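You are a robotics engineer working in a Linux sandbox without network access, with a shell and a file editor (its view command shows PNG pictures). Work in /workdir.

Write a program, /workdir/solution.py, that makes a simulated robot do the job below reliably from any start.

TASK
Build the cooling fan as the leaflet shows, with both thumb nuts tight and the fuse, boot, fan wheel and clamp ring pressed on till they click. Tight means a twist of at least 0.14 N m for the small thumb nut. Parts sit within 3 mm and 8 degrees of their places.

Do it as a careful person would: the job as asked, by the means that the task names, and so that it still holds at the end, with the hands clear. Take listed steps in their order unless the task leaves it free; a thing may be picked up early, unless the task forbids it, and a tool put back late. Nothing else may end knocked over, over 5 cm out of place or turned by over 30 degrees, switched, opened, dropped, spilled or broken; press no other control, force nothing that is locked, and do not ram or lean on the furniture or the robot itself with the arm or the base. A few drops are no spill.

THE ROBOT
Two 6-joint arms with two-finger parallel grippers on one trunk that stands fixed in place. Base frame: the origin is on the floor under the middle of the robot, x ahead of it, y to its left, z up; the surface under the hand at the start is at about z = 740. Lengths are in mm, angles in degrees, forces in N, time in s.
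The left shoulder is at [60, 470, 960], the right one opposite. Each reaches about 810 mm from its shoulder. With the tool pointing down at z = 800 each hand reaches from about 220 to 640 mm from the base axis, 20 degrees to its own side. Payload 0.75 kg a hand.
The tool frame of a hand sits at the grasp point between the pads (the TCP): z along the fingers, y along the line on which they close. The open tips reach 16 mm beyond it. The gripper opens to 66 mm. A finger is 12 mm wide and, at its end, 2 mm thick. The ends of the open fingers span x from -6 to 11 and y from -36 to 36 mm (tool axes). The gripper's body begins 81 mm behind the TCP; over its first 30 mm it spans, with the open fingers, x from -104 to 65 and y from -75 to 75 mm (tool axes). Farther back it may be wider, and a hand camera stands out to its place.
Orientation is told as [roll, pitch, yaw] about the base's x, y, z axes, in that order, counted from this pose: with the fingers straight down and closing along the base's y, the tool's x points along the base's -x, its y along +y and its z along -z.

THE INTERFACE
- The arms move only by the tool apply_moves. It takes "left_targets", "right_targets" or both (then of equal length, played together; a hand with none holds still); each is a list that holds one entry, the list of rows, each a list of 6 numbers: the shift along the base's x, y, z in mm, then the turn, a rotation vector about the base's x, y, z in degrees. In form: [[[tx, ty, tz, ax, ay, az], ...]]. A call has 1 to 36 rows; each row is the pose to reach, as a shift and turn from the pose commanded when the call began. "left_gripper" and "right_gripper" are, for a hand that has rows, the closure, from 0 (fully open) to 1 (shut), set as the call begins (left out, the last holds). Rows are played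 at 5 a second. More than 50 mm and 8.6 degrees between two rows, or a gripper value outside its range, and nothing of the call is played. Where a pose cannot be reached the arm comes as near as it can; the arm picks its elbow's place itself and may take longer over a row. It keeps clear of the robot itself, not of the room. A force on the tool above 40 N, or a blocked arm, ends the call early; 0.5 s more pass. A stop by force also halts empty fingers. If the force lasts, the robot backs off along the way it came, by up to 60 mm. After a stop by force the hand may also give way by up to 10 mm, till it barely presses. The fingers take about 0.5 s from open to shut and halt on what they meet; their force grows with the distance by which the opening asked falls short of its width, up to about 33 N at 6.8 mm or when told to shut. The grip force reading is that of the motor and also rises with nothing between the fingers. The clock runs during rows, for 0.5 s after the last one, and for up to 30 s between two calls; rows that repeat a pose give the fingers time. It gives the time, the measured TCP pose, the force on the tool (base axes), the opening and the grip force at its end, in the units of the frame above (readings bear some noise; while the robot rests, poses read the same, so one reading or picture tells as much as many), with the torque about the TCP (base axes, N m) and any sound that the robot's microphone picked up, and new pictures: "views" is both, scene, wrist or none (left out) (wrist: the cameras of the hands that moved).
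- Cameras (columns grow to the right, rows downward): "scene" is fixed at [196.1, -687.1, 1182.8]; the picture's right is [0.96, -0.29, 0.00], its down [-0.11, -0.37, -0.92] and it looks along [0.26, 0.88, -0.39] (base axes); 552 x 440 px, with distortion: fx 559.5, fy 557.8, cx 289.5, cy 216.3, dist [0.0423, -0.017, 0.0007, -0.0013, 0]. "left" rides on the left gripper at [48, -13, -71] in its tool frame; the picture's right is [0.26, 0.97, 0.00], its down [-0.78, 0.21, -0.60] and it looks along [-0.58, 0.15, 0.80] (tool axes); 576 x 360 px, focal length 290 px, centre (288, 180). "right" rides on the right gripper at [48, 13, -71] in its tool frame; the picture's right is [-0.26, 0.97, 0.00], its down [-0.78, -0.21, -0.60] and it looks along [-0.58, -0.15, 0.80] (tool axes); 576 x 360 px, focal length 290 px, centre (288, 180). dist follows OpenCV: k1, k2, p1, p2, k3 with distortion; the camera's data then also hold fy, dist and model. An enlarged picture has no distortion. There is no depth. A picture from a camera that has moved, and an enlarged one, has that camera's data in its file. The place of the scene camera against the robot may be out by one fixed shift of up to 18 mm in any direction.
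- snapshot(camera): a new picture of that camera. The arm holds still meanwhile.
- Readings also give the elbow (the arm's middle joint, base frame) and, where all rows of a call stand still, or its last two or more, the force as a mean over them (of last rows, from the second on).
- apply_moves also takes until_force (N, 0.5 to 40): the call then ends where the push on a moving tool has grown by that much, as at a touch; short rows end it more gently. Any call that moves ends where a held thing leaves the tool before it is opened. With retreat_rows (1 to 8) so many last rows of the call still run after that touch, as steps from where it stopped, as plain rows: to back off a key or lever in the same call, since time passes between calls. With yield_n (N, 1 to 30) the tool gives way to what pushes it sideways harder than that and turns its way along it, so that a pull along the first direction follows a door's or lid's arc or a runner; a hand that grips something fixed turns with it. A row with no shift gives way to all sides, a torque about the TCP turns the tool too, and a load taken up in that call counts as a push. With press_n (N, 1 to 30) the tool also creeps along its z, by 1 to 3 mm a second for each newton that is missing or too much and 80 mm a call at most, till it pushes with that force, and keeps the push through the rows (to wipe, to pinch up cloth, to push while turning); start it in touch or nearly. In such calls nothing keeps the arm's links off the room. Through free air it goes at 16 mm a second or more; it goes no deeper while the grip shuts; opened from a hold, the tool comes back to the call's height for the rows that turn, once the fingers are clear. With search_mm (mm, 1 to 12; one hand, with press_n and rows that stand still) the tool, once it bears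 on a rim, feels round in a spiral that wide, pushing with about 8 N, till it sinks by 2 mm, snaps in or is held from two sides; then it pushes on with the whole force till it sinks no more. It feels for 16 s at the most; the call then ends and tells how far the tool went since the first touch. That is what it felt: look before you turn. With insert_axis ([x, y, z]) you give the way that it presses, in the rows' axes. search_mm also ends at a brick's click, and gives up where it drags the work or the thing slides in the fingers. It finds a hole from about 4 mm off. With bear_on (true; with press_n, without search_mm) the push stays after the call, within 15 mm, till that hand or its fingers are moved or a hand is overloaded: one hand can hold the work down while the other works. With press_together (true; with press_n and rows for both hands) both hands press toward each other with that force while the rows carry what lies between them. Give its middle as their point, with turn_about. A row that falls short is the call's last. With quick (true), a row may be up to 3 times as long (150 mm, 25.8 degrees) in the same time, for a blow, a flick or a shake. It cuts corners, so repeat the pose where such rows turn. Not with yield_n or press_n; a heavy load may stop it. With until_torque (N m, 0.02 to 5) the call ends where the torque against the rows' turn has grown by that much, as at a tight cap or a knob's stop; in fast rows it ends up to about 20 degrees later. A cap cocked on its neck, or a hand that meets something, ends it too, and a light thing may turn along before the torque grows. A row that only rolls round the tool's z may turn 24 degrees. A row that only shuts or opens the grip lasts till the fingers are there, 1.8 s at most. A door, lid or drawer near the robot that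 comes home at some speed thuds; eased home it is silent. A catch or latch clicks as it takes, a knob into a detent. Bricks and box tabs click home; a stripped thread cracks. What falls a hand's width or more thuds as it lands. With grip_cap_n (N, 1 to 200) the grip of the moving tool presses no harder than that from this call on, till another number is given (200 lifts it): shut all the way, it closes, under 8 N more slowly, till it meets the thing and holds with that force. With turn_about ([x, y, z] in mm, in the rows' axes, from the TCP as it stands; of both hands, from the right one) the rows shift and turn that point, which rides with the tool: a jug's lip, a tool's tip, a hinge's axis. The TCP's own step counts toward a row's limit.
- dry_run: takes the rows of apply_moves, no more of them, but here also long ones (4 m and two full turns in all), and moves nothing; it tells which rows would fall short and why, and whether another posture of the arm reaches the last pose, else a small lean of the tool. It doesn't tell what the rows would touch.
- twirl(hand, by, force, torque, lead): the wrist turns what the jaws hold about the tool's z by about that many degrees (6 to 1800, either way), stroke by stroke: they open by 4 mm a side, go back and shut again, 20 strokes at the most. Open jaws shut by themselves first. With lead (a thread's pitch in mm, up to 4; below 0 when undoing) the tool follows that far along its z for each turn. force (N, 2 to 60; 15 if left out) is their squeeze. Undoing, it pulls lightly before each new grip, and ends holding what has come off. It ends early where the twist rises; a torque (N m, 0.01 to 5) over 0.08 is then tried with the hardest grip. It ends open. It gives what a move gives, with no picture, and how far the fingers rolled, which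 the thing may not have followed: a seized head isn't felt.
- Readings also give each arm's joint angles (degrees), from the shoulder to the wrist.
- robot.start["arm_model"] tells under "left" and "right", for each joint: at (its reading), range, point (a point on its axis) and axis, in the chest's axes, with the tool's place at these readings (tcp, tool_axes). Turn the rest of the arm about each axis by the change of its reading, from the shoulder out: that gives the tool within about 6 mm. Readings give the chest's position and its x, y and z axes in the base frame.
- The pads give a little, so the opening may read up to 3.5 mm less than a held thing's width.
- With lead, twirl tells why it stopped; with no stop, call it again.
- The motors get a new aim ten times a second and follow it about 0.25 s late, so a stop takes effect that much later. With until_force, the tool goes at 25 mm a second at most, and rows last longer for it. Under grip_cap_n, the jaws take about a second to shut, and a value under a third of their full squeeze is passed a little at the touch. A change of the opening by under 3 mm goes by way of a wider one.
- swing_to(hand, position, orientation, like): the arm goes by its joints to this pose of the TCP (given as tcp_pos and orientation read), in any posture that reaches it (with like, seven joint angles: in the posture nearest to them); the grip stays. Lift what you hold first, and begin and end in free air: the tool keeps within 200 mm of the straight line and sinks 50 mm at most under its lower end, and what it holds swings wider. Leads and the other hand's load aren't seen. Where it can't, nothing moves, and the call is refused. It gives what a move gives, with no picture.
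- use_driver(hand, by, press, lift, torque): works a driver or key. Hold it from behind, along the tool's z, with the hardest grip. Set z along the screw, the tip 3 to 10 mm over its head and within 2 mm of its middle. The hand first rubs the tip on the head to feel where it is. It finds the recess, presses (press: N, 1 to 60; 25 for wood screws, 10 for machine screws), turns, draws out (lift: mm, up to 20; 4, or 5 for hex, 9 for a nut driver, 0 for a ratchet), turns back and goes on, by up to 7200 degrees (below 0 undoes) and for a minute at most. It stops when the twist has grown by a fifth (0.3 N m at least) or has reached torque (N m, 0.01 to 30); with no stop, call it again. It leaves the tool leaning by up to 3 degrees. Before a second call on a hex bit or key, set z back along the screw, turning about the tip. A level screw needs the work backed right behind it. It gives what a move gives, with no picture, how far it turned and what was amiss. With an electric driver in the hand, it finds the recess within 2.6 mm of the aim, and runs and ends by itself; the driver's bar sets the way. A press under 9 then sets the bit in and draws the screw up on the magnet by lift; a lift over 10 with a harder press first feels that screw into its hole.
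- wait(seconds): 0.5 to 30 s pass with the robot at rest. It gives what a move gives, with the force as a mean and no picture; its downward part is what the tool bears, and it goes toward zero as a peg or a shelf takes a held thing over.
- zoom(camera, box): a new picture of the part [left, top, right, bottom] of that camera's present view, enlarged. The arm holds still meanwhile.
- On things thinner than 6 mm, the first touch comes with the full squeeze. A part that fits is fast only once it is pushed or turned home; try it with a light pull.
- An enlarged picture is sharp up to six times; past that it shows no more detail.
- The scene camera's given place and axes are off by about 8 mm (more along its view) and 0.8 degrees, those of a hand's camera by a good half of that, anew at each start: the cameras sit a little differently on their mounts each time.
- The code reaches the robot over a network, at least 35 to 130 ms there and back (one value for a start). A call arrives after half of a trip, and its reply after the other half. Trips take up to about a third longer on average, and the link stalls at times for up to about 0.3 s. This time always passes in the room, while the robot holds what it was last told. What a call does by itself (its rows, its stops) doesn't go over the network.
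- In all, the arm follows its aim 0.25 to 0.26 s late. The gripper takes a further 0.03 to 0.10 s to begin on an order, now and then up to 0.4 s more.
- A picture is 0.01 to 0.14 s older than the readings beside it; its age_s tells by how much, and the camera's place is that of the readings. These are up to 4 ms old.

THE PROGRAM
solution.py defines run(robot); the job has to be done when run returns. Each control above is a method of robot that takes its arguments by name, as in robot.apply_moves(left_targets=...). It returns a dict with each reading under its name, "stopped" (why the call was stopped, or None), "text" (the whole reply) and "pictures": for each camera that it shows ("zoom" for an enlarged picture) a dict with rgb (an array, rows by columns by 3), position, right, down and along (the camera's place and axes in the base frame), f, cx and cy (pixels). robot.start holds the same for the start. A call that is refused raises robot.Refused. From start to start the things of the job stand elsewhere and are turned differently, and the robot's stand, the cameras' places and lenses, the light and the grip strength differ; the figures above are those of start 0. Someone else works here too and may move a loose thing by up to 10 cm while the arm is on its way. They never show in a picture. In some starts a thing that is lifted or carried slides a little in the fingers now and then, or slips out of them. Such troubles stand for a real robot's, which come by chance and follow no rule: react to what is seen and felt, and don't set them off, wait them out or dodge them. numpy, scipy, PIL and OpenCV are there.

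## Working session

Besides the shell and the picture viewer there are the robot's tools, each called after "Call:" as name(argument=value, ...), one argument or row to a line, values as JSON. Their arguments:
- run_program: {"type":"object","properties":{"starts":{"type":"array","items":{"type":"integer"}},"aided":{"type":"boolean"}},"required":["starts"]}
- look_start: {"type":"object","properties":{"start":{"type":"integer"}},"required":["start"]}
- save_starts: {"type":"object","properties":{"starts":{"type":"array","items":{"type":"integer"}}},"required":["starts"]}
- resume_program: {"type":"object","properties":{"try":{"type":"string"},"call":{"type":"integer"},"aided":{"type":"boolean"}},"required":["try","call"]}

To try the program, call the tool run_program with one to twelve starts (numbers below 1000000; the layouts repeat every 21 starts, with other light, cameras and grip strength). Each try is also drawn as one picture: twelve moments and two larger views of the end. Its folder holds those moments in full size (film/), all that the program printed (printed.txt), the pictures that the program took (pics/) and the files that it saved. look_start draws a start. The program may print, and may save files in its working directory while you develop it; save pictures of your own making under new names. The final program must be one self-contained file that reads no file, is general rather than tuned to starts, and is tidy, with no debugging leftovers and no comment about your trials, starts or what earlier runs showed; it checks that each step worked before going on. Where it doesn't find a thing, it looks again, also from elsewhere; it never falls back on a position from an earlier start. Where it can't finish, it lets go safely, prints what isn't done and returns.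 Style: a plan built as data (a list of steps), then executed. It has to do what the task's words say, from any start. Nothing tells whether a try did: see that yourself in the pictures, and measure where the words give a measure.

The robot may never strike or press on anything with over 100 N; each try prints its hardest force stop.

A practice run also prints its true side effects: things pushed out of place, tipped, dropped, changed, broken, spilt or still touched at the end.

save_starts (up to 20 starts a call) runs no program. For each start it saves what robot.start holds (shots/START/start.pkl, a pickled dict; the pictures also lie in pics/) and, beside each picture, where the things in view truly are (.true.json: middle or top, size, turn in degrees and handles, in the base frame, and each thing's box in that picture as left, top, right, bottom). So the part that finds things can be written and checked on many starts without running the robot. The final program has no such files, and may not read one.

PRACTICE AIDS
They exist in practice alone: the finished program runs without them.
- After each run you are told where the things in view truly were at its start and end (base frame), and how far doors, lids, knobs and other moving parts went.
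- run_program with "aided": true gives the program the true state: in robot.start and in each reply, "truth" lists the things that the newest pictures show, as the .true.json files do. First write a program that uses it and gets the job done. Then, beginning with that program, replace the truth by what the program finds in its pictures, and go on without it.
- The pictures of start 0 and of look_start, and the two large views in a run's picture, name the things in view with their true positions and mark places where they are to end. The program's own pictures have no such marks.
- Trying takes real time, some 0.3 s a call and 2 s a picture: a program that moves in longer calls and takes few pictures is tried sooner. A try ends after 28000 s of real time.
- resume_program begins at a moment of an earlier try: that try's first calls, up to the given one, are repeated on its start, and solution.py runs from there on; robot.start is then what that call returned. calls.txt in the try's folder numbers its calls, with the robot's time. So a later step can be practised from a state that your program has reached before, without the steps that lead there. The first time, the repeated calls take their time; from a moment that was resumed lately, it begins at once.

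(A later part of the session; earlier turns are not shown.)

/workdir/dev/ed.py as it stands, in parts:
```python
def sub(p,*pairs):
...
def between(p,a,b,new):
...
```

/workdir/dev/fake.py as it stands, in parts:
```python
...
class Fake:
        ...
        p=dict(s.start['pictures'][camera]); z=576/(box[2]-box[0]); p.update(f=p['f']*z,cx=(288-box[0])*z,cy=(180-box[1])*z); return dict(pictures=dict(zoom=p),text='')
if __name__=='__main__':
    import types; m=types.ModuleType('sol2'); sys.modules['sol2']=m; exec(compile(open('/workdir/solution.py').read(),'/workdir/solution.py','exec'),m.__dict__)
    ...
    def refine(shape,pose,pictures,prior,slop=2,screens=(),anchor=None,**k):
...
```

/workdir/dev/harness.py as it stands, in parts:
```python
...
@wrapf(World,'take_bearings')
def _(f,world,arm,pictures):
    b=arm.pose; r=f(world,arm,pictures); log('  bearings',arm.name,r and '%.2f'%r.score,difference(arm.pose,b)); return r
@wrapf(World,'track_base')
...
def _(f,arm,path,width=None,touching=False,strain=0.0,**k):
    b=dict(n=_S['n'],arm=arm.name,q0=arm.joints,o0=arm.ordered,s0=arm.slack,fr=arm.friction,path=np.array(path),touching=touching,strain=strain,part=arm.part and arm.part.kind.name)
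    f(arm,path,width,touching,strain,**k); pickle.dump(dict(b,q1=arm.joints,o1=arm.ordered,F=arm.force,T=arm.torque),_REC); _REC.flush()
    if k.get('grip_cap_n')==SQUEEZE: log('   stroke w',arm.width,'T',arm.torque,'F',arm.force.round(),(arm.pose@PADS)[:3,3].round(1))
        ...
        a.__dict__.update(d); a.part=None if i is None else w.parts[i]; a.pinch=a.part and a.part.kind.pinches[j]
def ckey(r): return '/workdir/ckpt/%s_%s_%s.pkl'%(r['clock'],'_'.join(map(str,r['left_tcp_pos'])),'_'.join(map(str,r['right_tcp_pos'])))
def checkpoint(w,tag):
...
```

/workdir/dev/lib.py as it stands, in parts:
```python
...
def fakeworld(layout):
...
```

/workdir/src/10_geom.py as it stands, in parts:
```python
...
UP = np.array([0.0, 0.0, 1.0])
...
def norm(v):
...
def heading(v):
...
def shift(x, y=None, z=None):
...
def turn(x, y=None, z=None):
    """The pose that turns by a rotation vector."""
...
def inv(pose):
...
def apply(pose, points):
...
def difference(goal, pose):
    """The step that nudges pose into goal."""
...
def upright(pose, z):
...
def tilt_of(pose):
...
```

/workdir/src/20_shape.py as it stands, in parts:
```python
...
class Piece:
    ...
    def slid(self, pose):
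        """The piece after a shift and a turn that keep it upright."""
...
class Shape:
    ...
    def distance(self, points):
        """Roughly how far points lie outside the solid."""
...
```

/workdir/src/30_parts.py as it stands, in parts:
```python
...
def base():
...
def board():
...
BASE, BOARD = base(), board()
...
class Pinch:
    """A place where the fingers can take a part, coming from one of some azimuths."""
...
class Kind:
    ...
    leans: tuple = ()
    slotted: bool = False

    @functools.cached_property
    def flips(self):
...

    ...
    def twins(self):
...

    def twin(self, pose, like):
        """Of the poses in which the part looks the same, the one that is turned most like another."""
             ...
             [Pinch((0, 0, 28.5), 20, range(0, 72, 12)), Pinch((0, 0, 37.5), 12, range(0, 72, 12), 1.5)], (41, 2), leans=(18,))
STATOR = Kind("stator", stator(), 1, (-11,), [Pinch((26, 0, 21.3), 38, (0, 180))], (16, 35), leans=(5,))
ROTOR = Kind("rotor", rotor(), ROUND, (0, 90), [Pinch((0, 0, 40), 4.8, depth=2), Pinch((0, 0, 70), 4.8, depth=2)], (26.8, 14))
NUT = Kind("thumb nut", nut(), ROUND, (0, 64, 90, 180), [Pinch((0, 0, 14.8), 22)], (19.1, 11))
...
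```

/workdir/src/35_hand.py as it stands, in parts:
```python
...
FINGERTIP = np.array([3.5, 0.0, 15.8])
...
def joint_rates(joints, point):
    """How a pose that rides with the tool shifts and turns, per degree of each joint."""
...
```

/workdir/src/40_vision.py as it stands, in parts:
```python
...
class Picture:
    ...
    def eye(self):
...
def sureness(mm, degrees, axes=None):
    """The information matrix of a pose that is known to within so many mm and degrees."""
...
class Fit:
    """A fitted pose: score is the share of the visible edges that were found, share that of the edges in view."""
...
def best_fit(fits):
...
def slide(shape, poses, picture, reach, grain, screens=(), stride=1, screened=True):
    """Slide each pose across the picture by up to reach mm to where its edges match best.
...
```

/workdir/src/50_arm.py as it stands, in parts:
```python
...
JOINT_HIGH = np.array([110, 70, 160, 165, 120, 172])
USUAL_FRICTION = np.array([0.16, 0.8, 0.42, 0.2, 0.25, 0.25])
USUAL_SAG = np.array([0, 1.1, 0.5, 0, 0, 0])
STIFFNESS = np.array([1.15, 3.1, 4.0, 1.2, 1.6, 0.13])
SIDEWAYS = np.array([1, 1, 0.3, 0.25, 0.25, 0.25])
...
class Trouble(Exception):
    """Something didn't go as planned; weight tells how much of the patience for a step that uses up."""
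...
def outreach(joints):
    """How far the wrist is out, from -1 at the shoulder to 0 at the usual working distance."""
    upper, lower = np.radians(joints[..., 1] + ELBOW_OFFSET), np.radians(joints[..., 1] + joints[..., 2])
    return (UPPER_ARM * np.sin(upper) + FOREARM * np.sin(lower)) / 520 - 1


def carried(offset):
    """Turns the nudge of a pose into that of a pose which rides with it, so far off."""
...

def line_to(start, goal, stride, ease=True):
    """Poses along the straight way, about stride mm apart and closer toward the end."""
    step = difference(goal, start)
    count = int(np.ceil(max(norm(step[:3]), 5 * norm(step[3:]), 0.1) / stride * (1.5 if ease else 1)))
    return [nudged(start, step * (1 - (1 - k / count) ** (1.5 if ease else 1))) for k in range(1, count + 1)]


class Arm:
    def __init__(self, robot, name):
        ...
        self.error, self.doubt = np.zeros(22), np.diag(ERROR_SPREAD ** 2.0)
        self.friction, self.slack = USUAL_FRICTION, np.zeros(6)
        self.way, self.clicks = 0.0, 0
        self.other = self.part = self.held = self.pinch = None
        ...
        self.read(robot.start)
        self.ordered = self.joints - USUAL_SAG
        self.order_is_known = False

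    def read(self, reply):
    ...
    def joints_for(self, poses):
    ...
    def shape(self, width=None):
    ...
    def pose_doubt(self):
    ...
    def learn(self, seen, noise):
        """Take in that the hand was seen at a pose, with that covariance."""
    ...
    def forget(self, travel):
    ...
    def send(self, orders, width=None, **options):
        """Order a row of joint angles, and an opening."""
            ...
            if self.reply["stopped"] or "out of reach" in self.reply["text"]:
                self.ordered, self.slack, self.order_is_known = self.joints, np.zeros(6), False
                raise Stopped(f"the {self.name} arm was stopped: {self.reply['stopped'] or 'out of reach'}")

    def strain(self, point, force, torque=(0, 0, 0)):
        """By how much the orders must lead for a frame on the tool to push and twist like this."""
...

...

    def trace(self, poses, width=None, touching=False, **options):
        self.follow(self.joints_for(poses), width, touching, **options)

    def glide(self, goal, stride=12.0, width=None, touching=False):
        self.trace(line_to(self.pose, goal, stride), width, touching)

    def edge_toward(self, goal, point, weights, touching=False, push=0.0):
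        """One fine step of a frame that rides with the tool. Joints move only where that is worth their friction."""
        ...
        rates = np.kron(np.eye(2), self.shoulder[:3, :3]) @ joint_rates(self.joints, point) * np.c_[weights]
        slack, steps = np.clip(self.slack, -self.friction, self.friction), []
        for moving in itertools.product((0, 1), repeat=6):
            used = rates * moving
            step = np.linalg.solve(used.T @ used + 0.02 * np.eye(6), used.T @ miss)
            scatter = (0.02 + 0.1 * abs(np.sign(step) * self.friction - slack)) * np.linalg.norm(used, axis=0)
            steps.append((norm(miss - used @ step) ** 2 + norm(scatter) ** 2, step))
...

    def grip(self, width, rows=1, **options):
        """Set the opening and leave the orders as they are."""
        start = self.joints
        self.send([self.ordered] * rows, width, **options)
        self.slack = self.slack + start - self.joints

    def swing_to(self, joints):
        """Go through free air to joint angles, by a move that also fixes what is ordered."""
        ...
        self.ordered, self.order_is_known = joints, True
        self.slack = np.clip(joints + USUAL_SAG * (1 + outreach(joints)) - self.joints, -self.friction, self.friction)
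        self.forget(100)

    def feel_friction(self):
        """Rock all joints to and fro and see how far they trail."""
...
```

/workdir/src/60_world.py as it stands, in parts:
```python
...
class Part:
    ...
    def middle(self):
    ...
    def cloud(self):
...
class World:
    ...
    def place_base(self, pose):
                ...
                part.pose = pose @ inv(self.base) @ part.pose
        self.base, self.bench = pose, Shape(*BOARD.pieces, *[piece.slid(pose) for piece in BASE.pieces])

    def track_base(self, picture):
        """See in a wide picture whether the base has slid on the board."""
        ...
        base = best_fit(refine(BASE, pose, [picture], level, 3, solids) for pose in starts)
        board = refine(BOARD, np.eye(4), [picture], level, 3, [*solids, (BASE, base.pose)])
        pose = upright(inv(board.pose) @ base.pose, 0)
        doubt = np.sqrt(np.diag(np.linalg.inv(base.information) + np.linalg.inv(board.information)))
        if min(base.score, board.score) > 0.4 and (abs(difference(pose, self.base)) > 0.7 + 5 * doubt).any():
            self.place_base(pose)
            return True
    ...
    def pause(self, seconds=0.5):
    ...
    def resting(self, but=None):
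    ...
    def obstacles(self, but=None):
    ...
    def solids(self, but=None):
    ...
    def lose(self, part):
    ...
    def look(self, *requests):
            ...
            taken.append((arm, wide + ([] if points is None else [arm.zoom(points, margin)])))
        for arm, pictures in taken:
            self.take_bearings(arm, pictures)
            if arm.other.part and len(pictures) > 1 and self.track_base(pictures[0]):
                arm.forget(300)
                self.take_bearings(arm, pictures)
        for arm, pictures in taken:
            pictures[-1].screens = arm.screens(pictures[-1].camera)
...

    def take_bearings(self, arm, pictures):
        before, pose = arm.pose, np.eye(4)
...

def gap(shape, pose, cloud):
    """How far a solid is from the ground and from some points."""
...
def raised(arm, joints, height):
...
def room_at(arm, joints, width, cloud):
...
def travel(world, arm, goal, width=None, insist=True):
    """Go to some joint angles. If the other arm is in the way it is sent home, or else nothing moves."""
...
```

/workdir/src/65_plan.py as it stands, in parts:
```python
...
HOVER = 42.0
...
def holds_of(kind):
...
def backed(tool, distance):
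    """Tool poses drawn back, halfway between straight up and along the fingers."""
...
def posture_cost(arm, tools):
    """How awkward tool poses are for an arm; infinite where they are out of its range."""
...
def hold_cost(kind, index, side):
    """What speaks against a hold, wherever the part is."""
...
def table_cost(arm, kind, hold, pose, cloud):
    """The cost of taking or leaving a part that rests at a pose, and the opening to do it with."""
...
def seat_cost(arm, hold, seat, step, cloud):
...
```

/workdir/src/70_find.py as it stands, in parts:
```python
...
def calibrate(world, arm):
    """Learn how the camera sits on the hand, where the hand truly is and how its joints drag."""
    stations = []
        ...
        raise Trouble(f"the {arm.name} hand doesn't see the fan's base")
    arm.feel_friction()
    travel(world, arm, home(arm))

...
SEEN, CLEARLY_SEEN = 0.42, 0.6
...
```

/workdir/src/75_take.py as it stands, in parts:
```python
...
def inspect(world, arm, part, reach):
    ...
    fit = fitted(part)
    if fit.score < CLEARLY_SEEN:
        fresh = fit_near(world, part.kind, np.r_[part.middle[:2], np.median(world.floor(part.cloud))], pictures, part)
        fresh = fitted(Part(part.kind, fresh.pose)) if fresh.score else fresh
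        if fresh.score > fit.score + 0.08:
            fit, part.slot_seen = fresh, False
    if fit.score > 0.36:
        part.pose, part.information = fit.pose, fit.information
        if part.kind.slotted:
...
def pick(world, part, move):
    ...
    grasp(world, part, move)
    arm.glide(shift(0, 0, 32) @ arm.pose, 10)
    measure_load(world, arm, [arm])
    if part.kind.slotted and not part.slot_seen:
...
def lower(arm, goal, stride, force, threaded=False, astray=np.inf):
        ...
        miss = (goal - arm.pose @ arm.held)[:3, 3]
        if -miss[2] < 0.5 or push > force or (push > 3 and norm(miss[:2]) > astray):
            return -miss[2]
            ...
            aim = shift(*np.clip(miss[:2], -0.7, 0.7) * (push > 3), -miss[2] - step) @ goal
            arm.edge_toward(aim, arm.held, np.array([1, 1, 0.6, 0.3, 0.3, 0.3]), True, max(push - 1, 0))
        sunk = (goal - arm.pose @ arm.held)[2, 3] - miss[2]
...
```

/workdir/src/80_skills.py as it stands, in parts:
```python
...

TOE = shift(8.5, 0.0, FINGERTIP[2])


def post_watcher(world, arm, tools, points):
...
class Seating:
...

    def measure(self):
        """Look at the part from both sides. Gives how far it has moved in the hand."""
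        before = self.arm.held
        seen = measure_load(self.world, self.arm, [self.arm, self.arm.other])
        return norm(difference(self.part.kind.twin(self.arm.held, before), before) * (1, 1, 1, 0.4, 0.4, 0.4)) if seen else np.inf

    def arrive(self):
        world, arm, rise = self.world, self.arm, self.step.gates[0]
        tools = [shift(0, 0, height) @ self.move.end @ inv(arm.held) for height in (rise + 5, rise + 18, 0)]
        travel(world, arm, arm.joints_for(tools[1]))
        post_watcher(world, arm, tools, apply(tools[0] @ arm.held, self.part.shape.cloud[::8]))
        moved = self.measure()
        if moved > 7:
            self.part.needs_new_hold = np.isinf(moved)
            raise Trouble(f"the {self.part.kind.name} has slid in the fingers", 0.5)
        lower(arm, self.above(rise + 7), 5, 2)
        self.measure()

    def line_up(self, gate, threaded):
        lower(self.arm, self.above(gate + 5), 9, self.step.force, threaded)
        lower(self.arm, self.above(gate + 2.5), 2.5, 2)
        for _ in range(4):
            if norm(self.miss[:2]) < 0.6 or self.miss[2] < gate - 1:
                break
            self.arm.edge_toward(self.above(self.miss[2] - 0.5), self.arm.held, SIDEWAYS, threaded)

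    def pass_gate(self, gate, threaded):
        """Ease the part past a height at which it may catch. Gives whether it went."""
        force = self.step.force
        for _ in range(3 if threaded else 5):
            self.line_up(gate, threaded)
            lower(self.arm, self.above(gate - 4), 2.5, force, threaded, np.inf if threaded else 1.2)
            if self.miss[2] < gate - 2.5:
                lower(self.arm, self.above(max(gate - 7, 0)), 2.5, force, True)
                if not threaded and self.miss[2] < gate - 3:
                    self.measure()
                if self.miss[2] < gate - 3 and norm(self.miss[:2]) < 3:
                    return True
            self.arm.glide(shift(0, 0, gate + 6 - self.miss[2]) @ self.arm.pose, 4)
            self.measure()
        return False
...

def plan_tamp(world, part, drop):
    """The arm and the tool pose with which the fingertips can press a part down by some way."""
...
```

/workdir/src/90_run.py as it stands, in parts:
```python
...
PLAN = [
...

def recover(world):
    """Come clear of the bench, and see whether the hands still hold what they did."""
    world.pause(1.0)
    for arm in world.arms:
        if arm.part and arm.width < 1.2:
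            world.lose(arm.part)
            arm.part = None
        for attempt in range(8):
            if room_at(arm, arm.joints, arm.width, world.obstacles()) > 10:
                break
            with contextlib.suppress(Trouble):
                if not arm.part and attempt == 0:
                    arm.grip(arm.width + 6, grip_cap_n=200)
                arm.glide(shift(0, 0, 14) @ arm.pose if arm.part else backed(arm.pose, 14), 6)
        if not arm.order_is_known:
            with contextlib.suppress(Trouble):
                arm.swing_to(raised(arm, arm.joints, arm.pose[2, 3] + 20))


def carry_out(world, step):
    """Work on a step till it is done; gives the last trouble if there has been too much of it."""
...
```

```bash
cd /workdir; python - <<'EOF'
exec(open('/workdir/dev/ed.py').read())
A='src/50_arm.py'
between(A,"USUAL_FRICTION = ","STIFFNESS =","""# By how many degrees the joints trail their orders. The sag and a part of the friction grow with the arm's outreach.
FRICTION = np.array([0.14, 0.1, 0.2, 0.2, 0.22, 0.18])
SAG = np.array([0, 1.3, 0.5, 0, 0, 0])
FRICTION_PER_SAG = np.array([0, 0.64, 0.42, 0, 0, 0])
""")
sub(A,("""        self.friction, self.slack = USUAL_FRICTION, np.zeros(6)
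""",""),
("self.ordered = self.joints - USUAL_SAG","self.ordered = self.joints - SAG / 2"),
("self.ordered, self.slack, self.order_is_known = self.joints, np.zeros(6), False","self.ordered, self.order_is_known = self.joints - SAG / 4, False"),
('''"""How far the wrist is out, from -1 at the shoulder to 0 at the usual working distance."""''','''"""How far the wrist is out, as a share of the usual working distance."""'''),
("/ 520 - 1","/ 520"),
("""        slack, steps = np.clip(self.slack, -self.friction, self.friction), []
""","""        sag, friction = self.drag(self.joints)
        slack, steps = np.clip(self.ordered + sag - self.joints, -friction, friction), []
"""),
("abs(np.sign(step) * self.friction - slack)","abs(np.sign(step) * friction - slack)"),
("""        start = self.joints
        self.send([self.ordered] * rows, width, **options)
        self.slack = self.slack + start - self.joints
""","""        self.send([self.ordered], width, **options)
"""),("def grip(self, width, rows=1, **options)","def grip(self, width, **options)"),
("""        self.slack = np.clip(joints + USUAL_SAG * (1 + outreach(joints)) - self.joints, -self.friction, self.friction)
""",""))
between(A,"    def strain(self","    def trace(self",'''    def strain(self, point, force, joints=None):
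        """By how much the orders must lead for a frame on the tool to push with a force."""
        rates = joint_rates(self.joints if joints is None else joints, point)[:3]
        return np.degrees(force) / 1000 @ self.shoulder[:3, :3] @ rates / STIFFNESS

    def drag(self, joints):
        """How far the joints sag in a posture, and how much farther friction lets them trail either way."""
        sag = SAG * outreach(joints)
        if self.part and self.part.kind.weight:
            sag = sag + self.strain(self.held, -self.part.kind.weight * UP, joints)
        return sag, FRICTION + FRICTION_PER_SAG * abs(sag)

    def follow(self, path, width=None, touching=False, strain=0.0, **options):
        """Lead the joints along a path, with each order ahead of its joint by the friction.

        Orders count from the ones before, so a miss in free air is taken as a sign of where they have got to.
        """
        last, orders = self.joints, []
        slack = self.ordered + self.drag(last)[0] - last
        for joints in np.array(path) + strain:
            sag, friction = self.drag(joints)
            slack, way = np.clip(slack, -1.3 * friction, 1.3 * friction), np.sign(joints - last)
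            slack += way * np.maximum(friction - way * slack, 0) * np.clip(abs(joints - last) / 0.08, 0, 0.95)
            orders.append(joints - sag + slack)
            last = joints
        self.send(orders, width, **options)
        if not touching:
            self.ordered = self.ordered + 0.35 * np.clip(self.joints - last - slack + np.clip(slack, -friction, friction), -0.8, 0.8)

''')
between(A,"    def feel_friction",None,"")
s=open('/workdir/'+A).read().rstrip()+"\n"; open('/workdir/'+A,'w').write(s)
sub(A,("""    def trace(self, poses, width=None, touching=False, **options):
        self.follow(self.joints_for(poses), width, touching, **options)

""",""),("self.trace(line_to(self.pose, goal, stride), width, touching)","self.follow(self.joints_for(line_to(self.pose, goal, stride)), width, touching)"),
("def line_to(start, goal, stride, ease=True):","def line_to(start, goal, stride):"),("/ stride * (1.5 if ease else 1)))","/ stride * 1.5))"),("** (1.5 if ease else 1)))","** 1.5))"))
sub('src/70_find.py',("    arm.feel_friction()\n",""),("on the hand, where the hand truly is and how its joints drag.","on the hand and where the hand truly is."))
sub('src/30_parts.py',("    slotted: bool = False\n","    slotted: bool = False\n    weight: float = 0.0\n"),
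("[Pinch((26, 0, 21.3), 38, (0, 180))], (16, 35), leans=(5,))","[Pinch((26, 0, 21.3), 38, (0, 180)), Pinch((26, 0, 22.6), 38, (0, 180), 0.4)],\n              (16, 35), leans=(5,), weight=2.8)"),
("depth=2)], (26.8, 14))","depth=2)], (26.8, 14),\n             weight=1.0)"))

W='src/60_world.py'
between(W,"    def take_bearings","def gap(",'''    def take_bearings(self, arm, pictures, at_base=False):
        """See where a hand is from the board and the base, or from the base alone for work on it."""
        before, pose, screens = arm.pose, np.eye(4), self.solids()
        for picture in pictures:
            picture.camera, picture.screens = before @ arm.mount, arm.screens(before @ arm.mount)
        to_kit, to_hand = carried(-before[:3, 3]), carried(before[:3, 3])
        doubt = to_kit @ (arm.pose_doubt() + np.linalg.inv(sureness(0.2, 0.05))) @ to_kit.T
        landmarks = [shape for shape in (self.bench, self.stand)[:1 + at_base]
                     if trace(shape, pose, pictures[0], screens).spans.sum() > 350]
        if not landmarks:
            return None

        def roughly(starts):
            return best_fit(refine(self.bench, start, pictures[:1], np.linalg.inv(6 * doubt), 5, screens, pose) for start in starts)

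        if pictures[0].focal < 1.1 * arm.lens.focal:
            fit, spread = roughly([pose]), np.sqrt(np.trace(doubt[:3, :3]))
            if spread > 4 or fit.score < CLEARLY_SEEN:
                guesses = [turn(0, 0, yaw) for yaw in ((-4, -2, 0, 2, 4) if spread > 20 else (0,))]
                fit = roughly([fit.pose, *[start for shape in (self.bench, self.stand)
                                           for _, start in slide(shape, guesses, pictures[0], 3 * spread + 3, 2.5, screens)[:2]]])
            pose = fit.pose
        fit = refine(landmarks[-1], pose, pictures, np.linalg.inv(doubt), 1.0, screens, np.eye(4))
        if fit.score < 0.35:
            return None
        arm.learn(inv(fit.pose) @ before, to_hand @ np.linalg.inv(fit.information) @ to_hand.T + np.linalg.inv(sureness(0.1, 0.06)))
        for picture in pictures:
            picture.camera = inv(fit.pose) @ picture.camera
            picture.screens = arm.screens(picture.camera)
        return fit


''')
sub(W,("""        self.base, self.bench = pose, Shape(*BOARD.pieces, *[piece.slid(pose) for piece in BASE.pieces])
""","""        self.base, self.stand = pose, Shape(*[piece.slid(pose) for piece in BASE.pieces])
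        self.bench = Shape(*BOARD.pieces, *self.stand.pieces)
"""),
("""        for arm, pictures in taken:
            self.take_bearings(arm, pictures)
            if arm.other.part and len(pictures) > 1 and self.track_base(pictures[0]):
                arm.forget(300)
                self.take_bearings(arm, pictures)
""","""        at_base = points is not None and norm(np.mean(points, 0)[:2] - self.base[:2, 3]) < 60
        for arm, pictures in taken:
            error, doubt = arm.error, arm.doubt
            self.take_bearings(arm, pictures, at_base)
            if at_base and not arm.part and len(pictures) > 1 and self.track_base(pictures[0]):
                arm.error, arm.doubt = error, doubt
                self.take_bearings(arm, pictures, at_base)
                arm.other.forget(100)
"""),
("""        for arm, pictures in taken:
            error, doubt""","""        for arm, pictures in taken[::-1]:
            error, doubt"""),
("""        board = refine(BOARD, np.eye(4), [picture], level, 3, [*solids, (BASE, base.pose)])
        pose = upright(inv(board.pose) @ base.pose, 0)
        doubt = np.sqrt(np.diag(np.linalg.inv(base.information) + np.linalg.inv(board.information)))
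        if min(base.score, board.score) > 0.4 and (abs(difference(pose, self.base)) > 0.7 + 5 * doubt).any():
""","""        board = best_fit(refine(BOARD, np.eye(4), [picture], level, slop, [*solids, (BASE, base.pose)]) for slop in (1.5, 5, 10))
        pose = upright(inv(board.pose) @ base.pose, 0)
        doubt = np.sqrt(np.diag(np.linalg.inv(base.information) + np.linalg.inv(board.information)))
        if min(base.score, board.score) > 0.45 and (abs(difference(pose, self.base)) > 1.2 + 5 * doubt).any():
"""))

T='src/75_take.py'
between(T,"    if fit.score < CLEARLY_SEEN:\n        swung","    if fit.score > 0.36:\n        part.pose, arm.held",'''    if fit.score < CLEARLY_SEEN:
        swung = [pads @ turn(0, angle, 0) @ inv(pads) @ part.pose for angle in range(-90, 91, 5)]
        turns = [pose for picture in pictures for _, pose in slide(part.shape, swung, picture, 10, 0.9, world.screens(part))[:3]]
        starts = [shift(pads[:3, 3] - (pose @ inv(part.pose) @ pads)[:3, 3]) @ pose for pose in turns]
        moved = best_fit(refit(world, part, pictures, 10, Fit(start, information=information / 6)) for start in starts)
        fit = moved if moved.score > fit.score + 0.04 else fit
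''')
sub(T,("""    arm.glide(shift(0, 0, 32) @ arm.pose, 10)
""","""    others = world.obstacles()
    beneath = others[cKDTree(part.cloud[:, :2]).query(others[:, :2], distance_upper_bound=4)[0] < 4]
    arm.glide(shift(0, 0, max(32, beneath[:, 2].max(initial=0) + 20 - part.cloud[:, 2].min())) @ arm.pose, 10)
"""),
("(push > 3 and norm(miss[:2]) > astray):","((threaded or push > 3) and norm(miss[:2]) > astray):"),
("np.array([1, 1, 0.6, 0.3, 0.3, 0.3]), True, max(push - 1, 0))","np.array([1, 1, 0.6, 0.3, 0.3, 0.3]), threaded or push > 0, max(push - 1, 0))"))

S='src/80_skills.py'
between(S,"    def measure(self):","def plan_tamp",'''    def measure(self):
        """Look at the part from both sides. Gives whether it still sits in the hand as the move was planned for."""
        arm, planned = self.arm, inv(self.move.hold.pose)
        self.part.needs_new_hold = not measure_load(self.world, arm, [arm, arm.other])
        change = difference(self.part.kind.twin(arm.held, planned), planned)
        return not self.part.needs_new_hold and norm(change * (1, 1, 1, 0.6, 0.6, 0.6)) < 7

    def make_sure(self):
        if not self.measure():
            raise Trouble(f"the {self.part.kind.name} has slid in the fingers", 0.5)

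    def arrive(self):
        world, arm, rise = self.world, self.arm, self.step.gates[0]
        tools = [shift(0, 0, height) @ self.move.end @ inv(arm.held) for height in (rise + 5, rise + 24, 0)]
        travel(world, arm, arm.joints_for(tools[1]))
        post_watcher(world, arm, tools, apply(tools[0] @ arm.held, self.part.shape.cloud[::8]))
        self.make_sure()
        lower(arm, self.above(rise + 8), 8, 2)

    def line_up(self, gate, threaded):
        lower(self.arm, self.above(gate + 5), 9, self.step.force, threaded, ASTRAY)
        lower(self.arm, self.above(gate + 2.5), 2.5, 2, threaded, ASTRAY)
        for _ in range(4):
            if norm(self.miss * SIDEWAYS * (1, 1, 0, 1, 1, 1)) < 0.7 or self.miss[2] < gate - 1:
                break
            self.arm.edge_toward(self.above(self.miss[2] - 0.5), self.arm.held, SIDEWAYS, threaded)

    def is_on(self):
        return self.miss[2] < self.step.gates[0] - 3 and norm(self.miss[:2]) < 3.3 and norm(self.miss[3:]) < 12

    def start_on(self):
        """Ease the part onto the tip of its studs, shaft or tab. Gives whether it went."""
        gate, force = self.step.gates[0], self.step.force
        self.line_up(gate, False)
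        lower(self.arm, self.above(gate - 4), 2.5, min(force, 10), False, 1.2)
        if self.miss[2] < gate - 2.5:
            lower(self.arm, self.above(max(gate - 7, 0)), 2.5, force, True, ASTRAY)
            self.measure()
        return self.is_on()

    def slide_down(self):
        """Lower the part past the heights at which it may catch. Gives whether it is still on."""
        arm, force, end = self.arm, self.step.force, -0.5 if self.step.clicks else self.move.let_go + 1
        for gate in self.step.gates[1:]:
            for attempt in range(3):
                if self.miss[2] < gate - 2.5:
                    break
                if attempt:
                    arm.glide(self.above(gate + 5) @ inv(arm.held), 4, touching=True)
                    self.measure()
                if not self.is_on():
                    return False
                self.line_up(gate, True)
                lower(arm, self.above(gate - 4), 2.5, force, True, ASTRAY)
        if lower(arm, self.above(end), 9.0, force, True, ASTRAY) > 3:
            self.measure()
        return self.is_on()

    def descend(self):
        arm = self.arm
        for _ in range(4):
            if not self.is_on():
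                self.make_sure()
            if (self.is_on() or self.start_on()) and self.slide_down():
                release(self.world, arm)
                return
            arm.glide(shift(0, 0, self.step.gates[0] + 9 - self.miss[2]) @ arm.pose, 5)
            for each in self.world.arms:
                each.forget(100)
        self.part.needs_new_hold, self.part.slot_seen = True, False
        raise Trouble(f"the {self.part.kind.name} doesn't go on", 2)


''')
sub(S,("TOE = shift(8.5, 0.0, FINGERTIP[2])\n","TOE = shift(8.5, 0.0, FINGERTIP[2])\nASTRAY = 4.5\n"))
R='src/90_run.py'
between(R,"def recover","def carry_out",'''def recover(world):
    """Come clear of the bench, and see whether the hands still hold what they did."""
    world.pause(1.0)
    for arm in world.arms:
        for attempt in range(8):
            if arm.part and arm.width < 1.2:
                world.lose(arm.part)
                arm.part = None
            if room_at(arm, arm.joints, arm.width, world.obstacles()) > 14:
                break
            with contextlib.suppress(Trouble):
                if not arm.part and attempt == 0:
                    arm.grip(arm.width + 6, grip_cap_n=200)
                arm.glide(shift(0, 0, 14) @ arm.pose if arm.part else backed(arm.pose, 14), 6)
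        if not arm.order_is_known:
            with contextlib.suppress(Trouble):
                arm.swing_to(raised(arm, arm.joints, arm.pose[2, 3] + 20))


''')
sub('dev/harness.py',("s0=arm.slack,fr=arm.friction,",""),("""def _(f,world,arm,pictures):
    b=arm.pose; r=f(world,arm,pictures);""","""def _(f,world,arm,pictures,*a):
    b=arm.pose; r=f(world,arm,pictures,*a);"""),
("""    f(arm,path,width,touching,strain,**k); pickle.dump(dict(b,q1=arm.joints,o1=arm.ordered,""","""    f(arm,path,width,touching,strain,**k); pickle.dump(dict(b,q1=arm.joints,o1=arm.ordered,w=arm.width,"""))
EOF
grep -n "self.stand\|arm.stand" src/*.py | cut -c1-120; cat dev/plans.py
```

```text
src/50_arm.py:65:        self.stand = shift(60, 470 * side, 960)
src/50_arm.py:66:        self.shoulder = self.stand
src/50_arm.py:79:        self.joints = inverse(inv(self.stand) @ pose @ TOOL_DOWN)
src/50_arm.py:287:        pose = self.stand @ forward(joints)
src/60_world.py:50:            arm.shoulder = self.robot_base @ arm.stand
src/60_world.py:57:        self.base, self.stand = pose, Shape(*[piece.slid(pose) for piece in BASE.pieces])
src/60_world.py:58:        self.bench = Shape(*BOARD.pieces, *self.stand.pieces)
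src/60_world.py:144:        landmarks = [shape for shape in (self.bench, self.stand)[:1 + at_base]
src/60_world.py:156:                fit = roughly([fit.pose, *[start for shape in (self.bench, self.stand)
src/60_world.py:204:    beyond = np.maximum(apply(arm.stand @ forward(joints), HAND_BALLS[:, :3]) - PLATFORM_EDGE, 0)
import sys,time
from lib import *
STEPS=[s for s in PLAN if s.gates]
for L in map(int,sys.argv[1:]):
    w=fakeworld(L); out=[]
    for st in STEPS:
        p=[p for p in w.parts if p.kind is st.kind and not p.fitted][0]; t=time.time(); s=st.kind.name[:4]+':'
        try:
            for _ in range(4):
                m=plan_move(w,p,st)
                if not m: raise Trouble('')
                p.pose=m.end; s+='%s%d>%d'%(m.arm.name[0].upper(),180.5-tilt_of(m.start@m.hold.pose),180.5-tilt_of(m.end@m.hold.pose))
                if m.is_last: s+='v%d'%m.let_go if m.let_go else ''; break
        except Trouble: s+='NOWAY'
        p.pose=st.seat; p.fitted=True; out.append(s+('(%ds)'%(time.time()-t) if time.time()-t>4 else ''))
    print(L,*out,flush=True)
```

```bash
cd /workdir; sed -i 's/self\.stand\b/self.fixture/g' src/60_world.py; cd dev; export OMP_NUM_THREADS=1; (python plans.py 0 1 2 3 4 5 6 7 8 9 > /tmp/p1 2>&1 &); python plans.py 10 11 12 13 14 15 16 17 18 19 20 > /tmp/p2 2>&1; while pgrep -f plans.py >/dev/null; do sleep 2; done; cat /tmp/p1 /tmp/p2
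```

```text
0 grom:L0>0 grom:L15>15 silv:L5>5 stat:L0>15 roto:L15>15 coll:L5>5 gold:L10>10 thum:L30>30 thum:R40>40 fuse:R5>5L15>15 boot:NOWAY fan :R50>50 clam:L5>5
1 grom:L35>35 grom:R31>10R45>45(8s) silv:L45>45 stat:L22>9R46>35v12 roto:R45>45 coll:L40>40v4 gold:R40>40 thum:R35>35 thum:R20>20 fuse:NOWAY boot:NOWAY fan :R25>25 clam:R25>25
2 grom:L45>45 grom:L15>15R30>30 silv:R45>45 stat:NOWAY roto:L50>50 coll:R35>35v4 gold:R45>45 thum:R45>45 thum:R30>30 fuse:NOWAY boot:NOWAY fan :R35>35 clam:R21>75(4s)
3 grom:L5>5 grom:L30>0L45>45(6s) silv:L15>15 stat:L10>15 roto:L25>65 coll:L30>30v4 gold:L15>15 thum:L5>5 thum:L15>15 fuse:R30>30L15>15 boot:L30>30 fan :L45>45 clam:R15>15L10>10
4 grom:L10>10 grom:L20>20 silv:L15>15 stat:L9>20 roto:L20>20 coll:L15>15 gold:R40>40 thum:L10>10 thum:L25>25 fuse:R5>5L20>20 boot:L25>25 fan :R35>35 clam:R35>35
5 grom:L30>30 grom:L40>40 silv:L35>35 stat:L45>45v16 roto:L30>60 coll:L30>30v4 gold:L35>35 thum:R45>45 thum:R40>40 fuse:R15>15L30>30 boot:R35>35 fan :R35>35 clam:R35>35
6 grom:L10>10 grom:L20>20 silv:L15>15 stat:L15>20 roto:L15>15 coll:L10>10 gold:L20>20 thum:L10>10 thum:R30>30 fuse:L25>25 boot:L30>30 fan :R40>40 clam:R35>35
7 grom:L25>25 grom:L40>40 silv:L35>35 stat:L4>11L56>45v16 roto:L30>30 coll:L30>30v4 gold:R40>40 thum:R45>45 thum:R30>30 fuse:R5>5L30>30 boot:R25>25R35>35 fan :R35>35 clam:L30>30
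8 grom:L15>15 grom:L40>40 silv:L30>30 stat:L24>35v12 roto:L20>20 coll:R25>25v4 gold:L30>30 thum:L15>15 thum:R20>20 fuse:R0>0L35>35 boot:R40>40 fan :R30>30 clam:R25>25
9 grom:L35>35 grom:L45>45 silv:L45>45 stat:L16>6R46>35v12 roto:R40>40 coll:L40>40v4 gold:NOWAY thum:R35>35 thum:R20>20 fuse:NOWAY boot:R30>30 fan :R30>30 clam:R35>35
10 grom:L15>15 grom:L30>30 silv:L30>30 stat:L24>35v12 roto:L20>20 coll:L25>25v4 gold:L30>30 thum:L45>45 thum:R20>20 fuse:L45>45 boot:R40>40 fan :R30>30 clam:L25>25
11 grom:L25>25 grom:L30>30 silv:L30>30 stat:L31>35v12 roto:R25>25 coll:L25>25v4 gold:R35>35 thum:NOWAY thum:R40>40 fuse:L25>25 boot:R30>30 fan :R25>25 clam:L25>25
12 grom:L10>10 grom:L25>25 silv:L15>15 stat:L14>20v8 roto:R35>35 coll:L15>15 gold:R40>40 thum:L45>45 thum:L20>20 fuse:L20>20 boot:R0>0L25>25 fan :R35>35 clam:R35>35
13 grom:L10>10 grom:L30>30 silv:L15>15 stat:L16>20 roto:L15>15 coll:L35>35v4 gold:R40>40 thum:L10>10 thum:L20>20 fuse:L20>20 boot:R25>25L30>30 fan :R40>40 clam:L15>15
14 grom:L25>25 grom:L40>40 silv:L35>35 stat:L26>14L56>45v16 roto:L30>30 coll:L30>30v4 gold:L40>40 thum:R19>50 thum:R30>30 fuse:R5>5L30>30 boot:R5>5R40>50R35>35 fan :R35>35 clam:L30>30
15 grom:L15>15 grom:L30>30 silv:L30>30 stat:L24>35v12 roto:L20>20 coll:R25>25v4 gold:R30>30 thum:L40>40 thum:R25>25 fuse:NOWAY boot:R30>30 fan :R25>25 clam:R25>25
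16 grom:L10>10 grom:L20>20 silv:L20>20 stat:L10>25v4 roto:R55>55 coll:L15>15 gold:L25>25 thum:R25>25L10>10 thum:L30>30 fuse:L20>20 boot:L30>30L25>25 fan :R55>55 clam:L25>25
17 grom:L0>0 grom:L10>10 silv:L15>15 stat:L14>15 roto:L5>5 coll:L5>5 gold:L10>10 thum:L5>5 thum:L10>10 fuse:L15>15 boot:L15>15 fan :R50>50 clam:R45>45
18 grom:L20>20 grom:L30>30 silv:L30>30 stat:L24>35v12 roto:L45>45 coll:L25>25v4 gold:L35>35 thum:L20>20 thum:R25>25L30>30 fuse:L40>40L30>30 boot:NOWAY fan :R50>50L25>25 clam:L25>25
19 grom:L15>15 grom:L30>30 silv:L30>30 stat:L26>30v8 roto:L35>35 coll:L25>25v4 gold:R10>10L30>30 thum:R10>10L20>20 thum:NOWAY fuse:L15>15L30>30 boot:R25>25L25>25 fan :L25>25 clam:L25>25
20 grom:L35>35 grom:R40>40 silv:R30>30 stat:L16>6R46>35v12 roto:R25>25 coll:L40>40v4 gold:R35>35 thum:R35>35 thum:R20>20 fuse:NOWAY boot:R0>0R30>30 fan :R30>30 clam:R36>70(5s)
```

```bash
cd /workdir; grep -h "grip 0.0" runs/028_start7/log.txt runs/027_start7/log.txt | cut -c1-50 | head -8; cd dev; cat > why.py <<'EOF'
import sys
from lib import *
def prep(L,kind,nth=0):
    w=fakeworld(L)
    for st in [s for s in PLAN if s.gates]:
        p=[p for p in w.parts if p.kind is st.kind and not p.fitted][0]
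        if st.kind is kind:
            if not nth: return w,p,st
            nth-=1
        p.pose=st.seat; p.fitted=True
def why(w,p,st,lim=-.25):
    k=p.kind; cloud=w.obstacles(p); print(k.name,p.middle.round(),'T%d'%tilt_of(p.pose),'axis az %d'%heading(p.pose[:3,2]),'near',[(o.kind.name,round(cKDTree(p.cloud).query(o.cloud)[0].min())) for o in w.resting(p) if cKDTree(p.cloud).query(o.cloud)[0].min()<25])
    level=turn(0,0,heading(p.pose[:3,2]))@turn(0,tilt_of(p.pose),0)
    for nm,place in (('start',k.twin(p.pose,level)),('seat',st.seat)):
        for a in w.arms:
            n=[0,0]; ok=[]
            for i,h in enumerate(holds_of(k)):
                T=place@k.twins@h.pose; c=np.maximum(posture_cost(a,T),posture_cost(a,backed(T,HOVER)))
                for t in np.flatnonzero(np.isfinite(c)&(T[:,2,2]<lim)&(abs(T[:,2,1])<.75)):
                    n[0]+=1
                    if np.isinf(hold_cost(k,i,a.side)): continue
                    n[1]+=1; e=table_cost(a,k,h,place@k.twins[t],cloud) if nm=='start' else seat_cost(a,h,place@k.twins[t],st,cloud)
                    if np.isfinite(e[0]): ok.append((round(float(c[t]+e[0]),1),'p%d az%d l%d'%(k.pinches.index(h.pinch),heading(T[t][:3,2]),180.5-tilt_of(T[t]))))
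            print('  ',nm,a.name,n,len(ok),sorted(ok)[:3])
if __name__=='__main__':
    for a in sys.argv[1:]:
        L,k,*n=a.split(','); print(L,end=' '); why(*prep(int(L),globals()[k],*map(int,n)))
EOF
export OMP_NUM_THREADS=1; python why.py 0,BOOT 1,FUSE 1,BOOT 2,STATOR 15,FUSE 18,BOOT 19,NUT,1
```

```text
[120 848 85]   grip 0.0 -> 10.8 11.6 moved [-0.95 
[121 849 85]   grip 0.0 -> 10.6 21.5 moved [ 0.09 
[148 881 107]   grip 0.0 -> 15.0 6.7 moved [ 0.01 
[149 882 108]   grip 0.0 -> 14.5 20.2 moved [ 0. -
[213 939 200]   grip 0.0 -> 10.6 12.0 moved [ 0.01
[214 940 200]   grip 0.0 -> 10.3 21.9 moved [ 0.1 
[240 971 230]   grip 0.0 -> 15.0 6.2 moved [ 1.26 
[241 972 231]   grip 0.0 -> 14.5 21.4 moved [-0.09
0 boot [101. -78.   8.] T0 axis az 0 near []
   start left [5, 5] 0 []
   start right [0, 0] 0 []
   seat left [74, 74] 24 [(0.3, 'p0 az0 l15'), (0.3, 'p0 az0 l20'), (0.4, 'p0 az-90 l20')]
   seat right [10, 10] 0 []
1 fuse [-198. -219.   -4.] T0 axis az 0 near []
   start left [0, 0] 0 []
   start right [203, 203] 137 [(0.0, 'p0 az-157 l10'), (0.0, 'p0 az-157 l15'), (0.0, 'p0 az-157 l5')]
   seat left [4, 4] 0 []
   seat right [32, 32] 0 []
1 boot [ 142. -216.   -7.] T90 axis az -175 near []
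   start left [0, 0] 0 []
   start right [39, 39] 0 []
   seat left [3, 3] 0 []
   seat right [50, 50] 17 [(0.6, 'p1 az45 l30'), (2.2, 'p1 az45 l25'), (4.5, 'p1 az45 l35')]
2 stator [-178.  121.   10.] T3 axis az 175 near []
   start left [76, 70] 63 [(0.1, 'p0 az-5 l3'), (0.1, 'p0 az-5 l8'), (0.1, 'p0 az174 l2')]
   start right [0, 0] 0 []
   seat left [0, 0] 0 []
   seat right [22, 13] 6 [(10.9, 'p1 az0 l50'), (10.9, 'p1 az0 l55'), (11.0, 'p0 az0 l50')]
15 fuse [-156. -214.   -7.] T90 axis az 91 near []
   start left [0, 0] 0 []
   start right [135, 135] 0 []
   seat left [47, 47] 24 [(0.4, 'p1 az-45 l25'), (0.4, 'p1 az-45 l30'), (1.7, 'p0 az-90 l40')]
   seat right [36, 36] 2 [(6.9, 'p0 az90 l40'), (10.4, 'p0 az90 l45')]
18 boot [-91. -28.   8.] T0 axis az 0 near []
   start left [100, 100] 57 [(0.1, 'p0 az-52 l15'), (0.1, 'p0 az-52 l20'), (0.2, 'p0 az-52 l25')]
   start right [15, 15] 7 [(3.8, 'p0 az38 l50'), (3.9, 'p0 az38 l45'), (4.3, 'p0 az37 l50')]
   seat left [38, 38] 0 []
   seat right [0, 0] 0 []
19 thumb nut [101.   2.   9.] T0 axis az 0 near []
   start left [27, 27] 0 []
   start right [0, 0] 0 []
   seat left [151, 151] 121 [(0.6, 'p0 az-14 l30'), (0.7, 'p0 az-59 l30'), (0.8, 'p0 az-14 l35')]
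   seat right [100, 100] 100 [(0.9, 'p0 az44 l40'), (1.1, 'p0 az59 l40'), (1.2, 'p0 az29 l40')]
```

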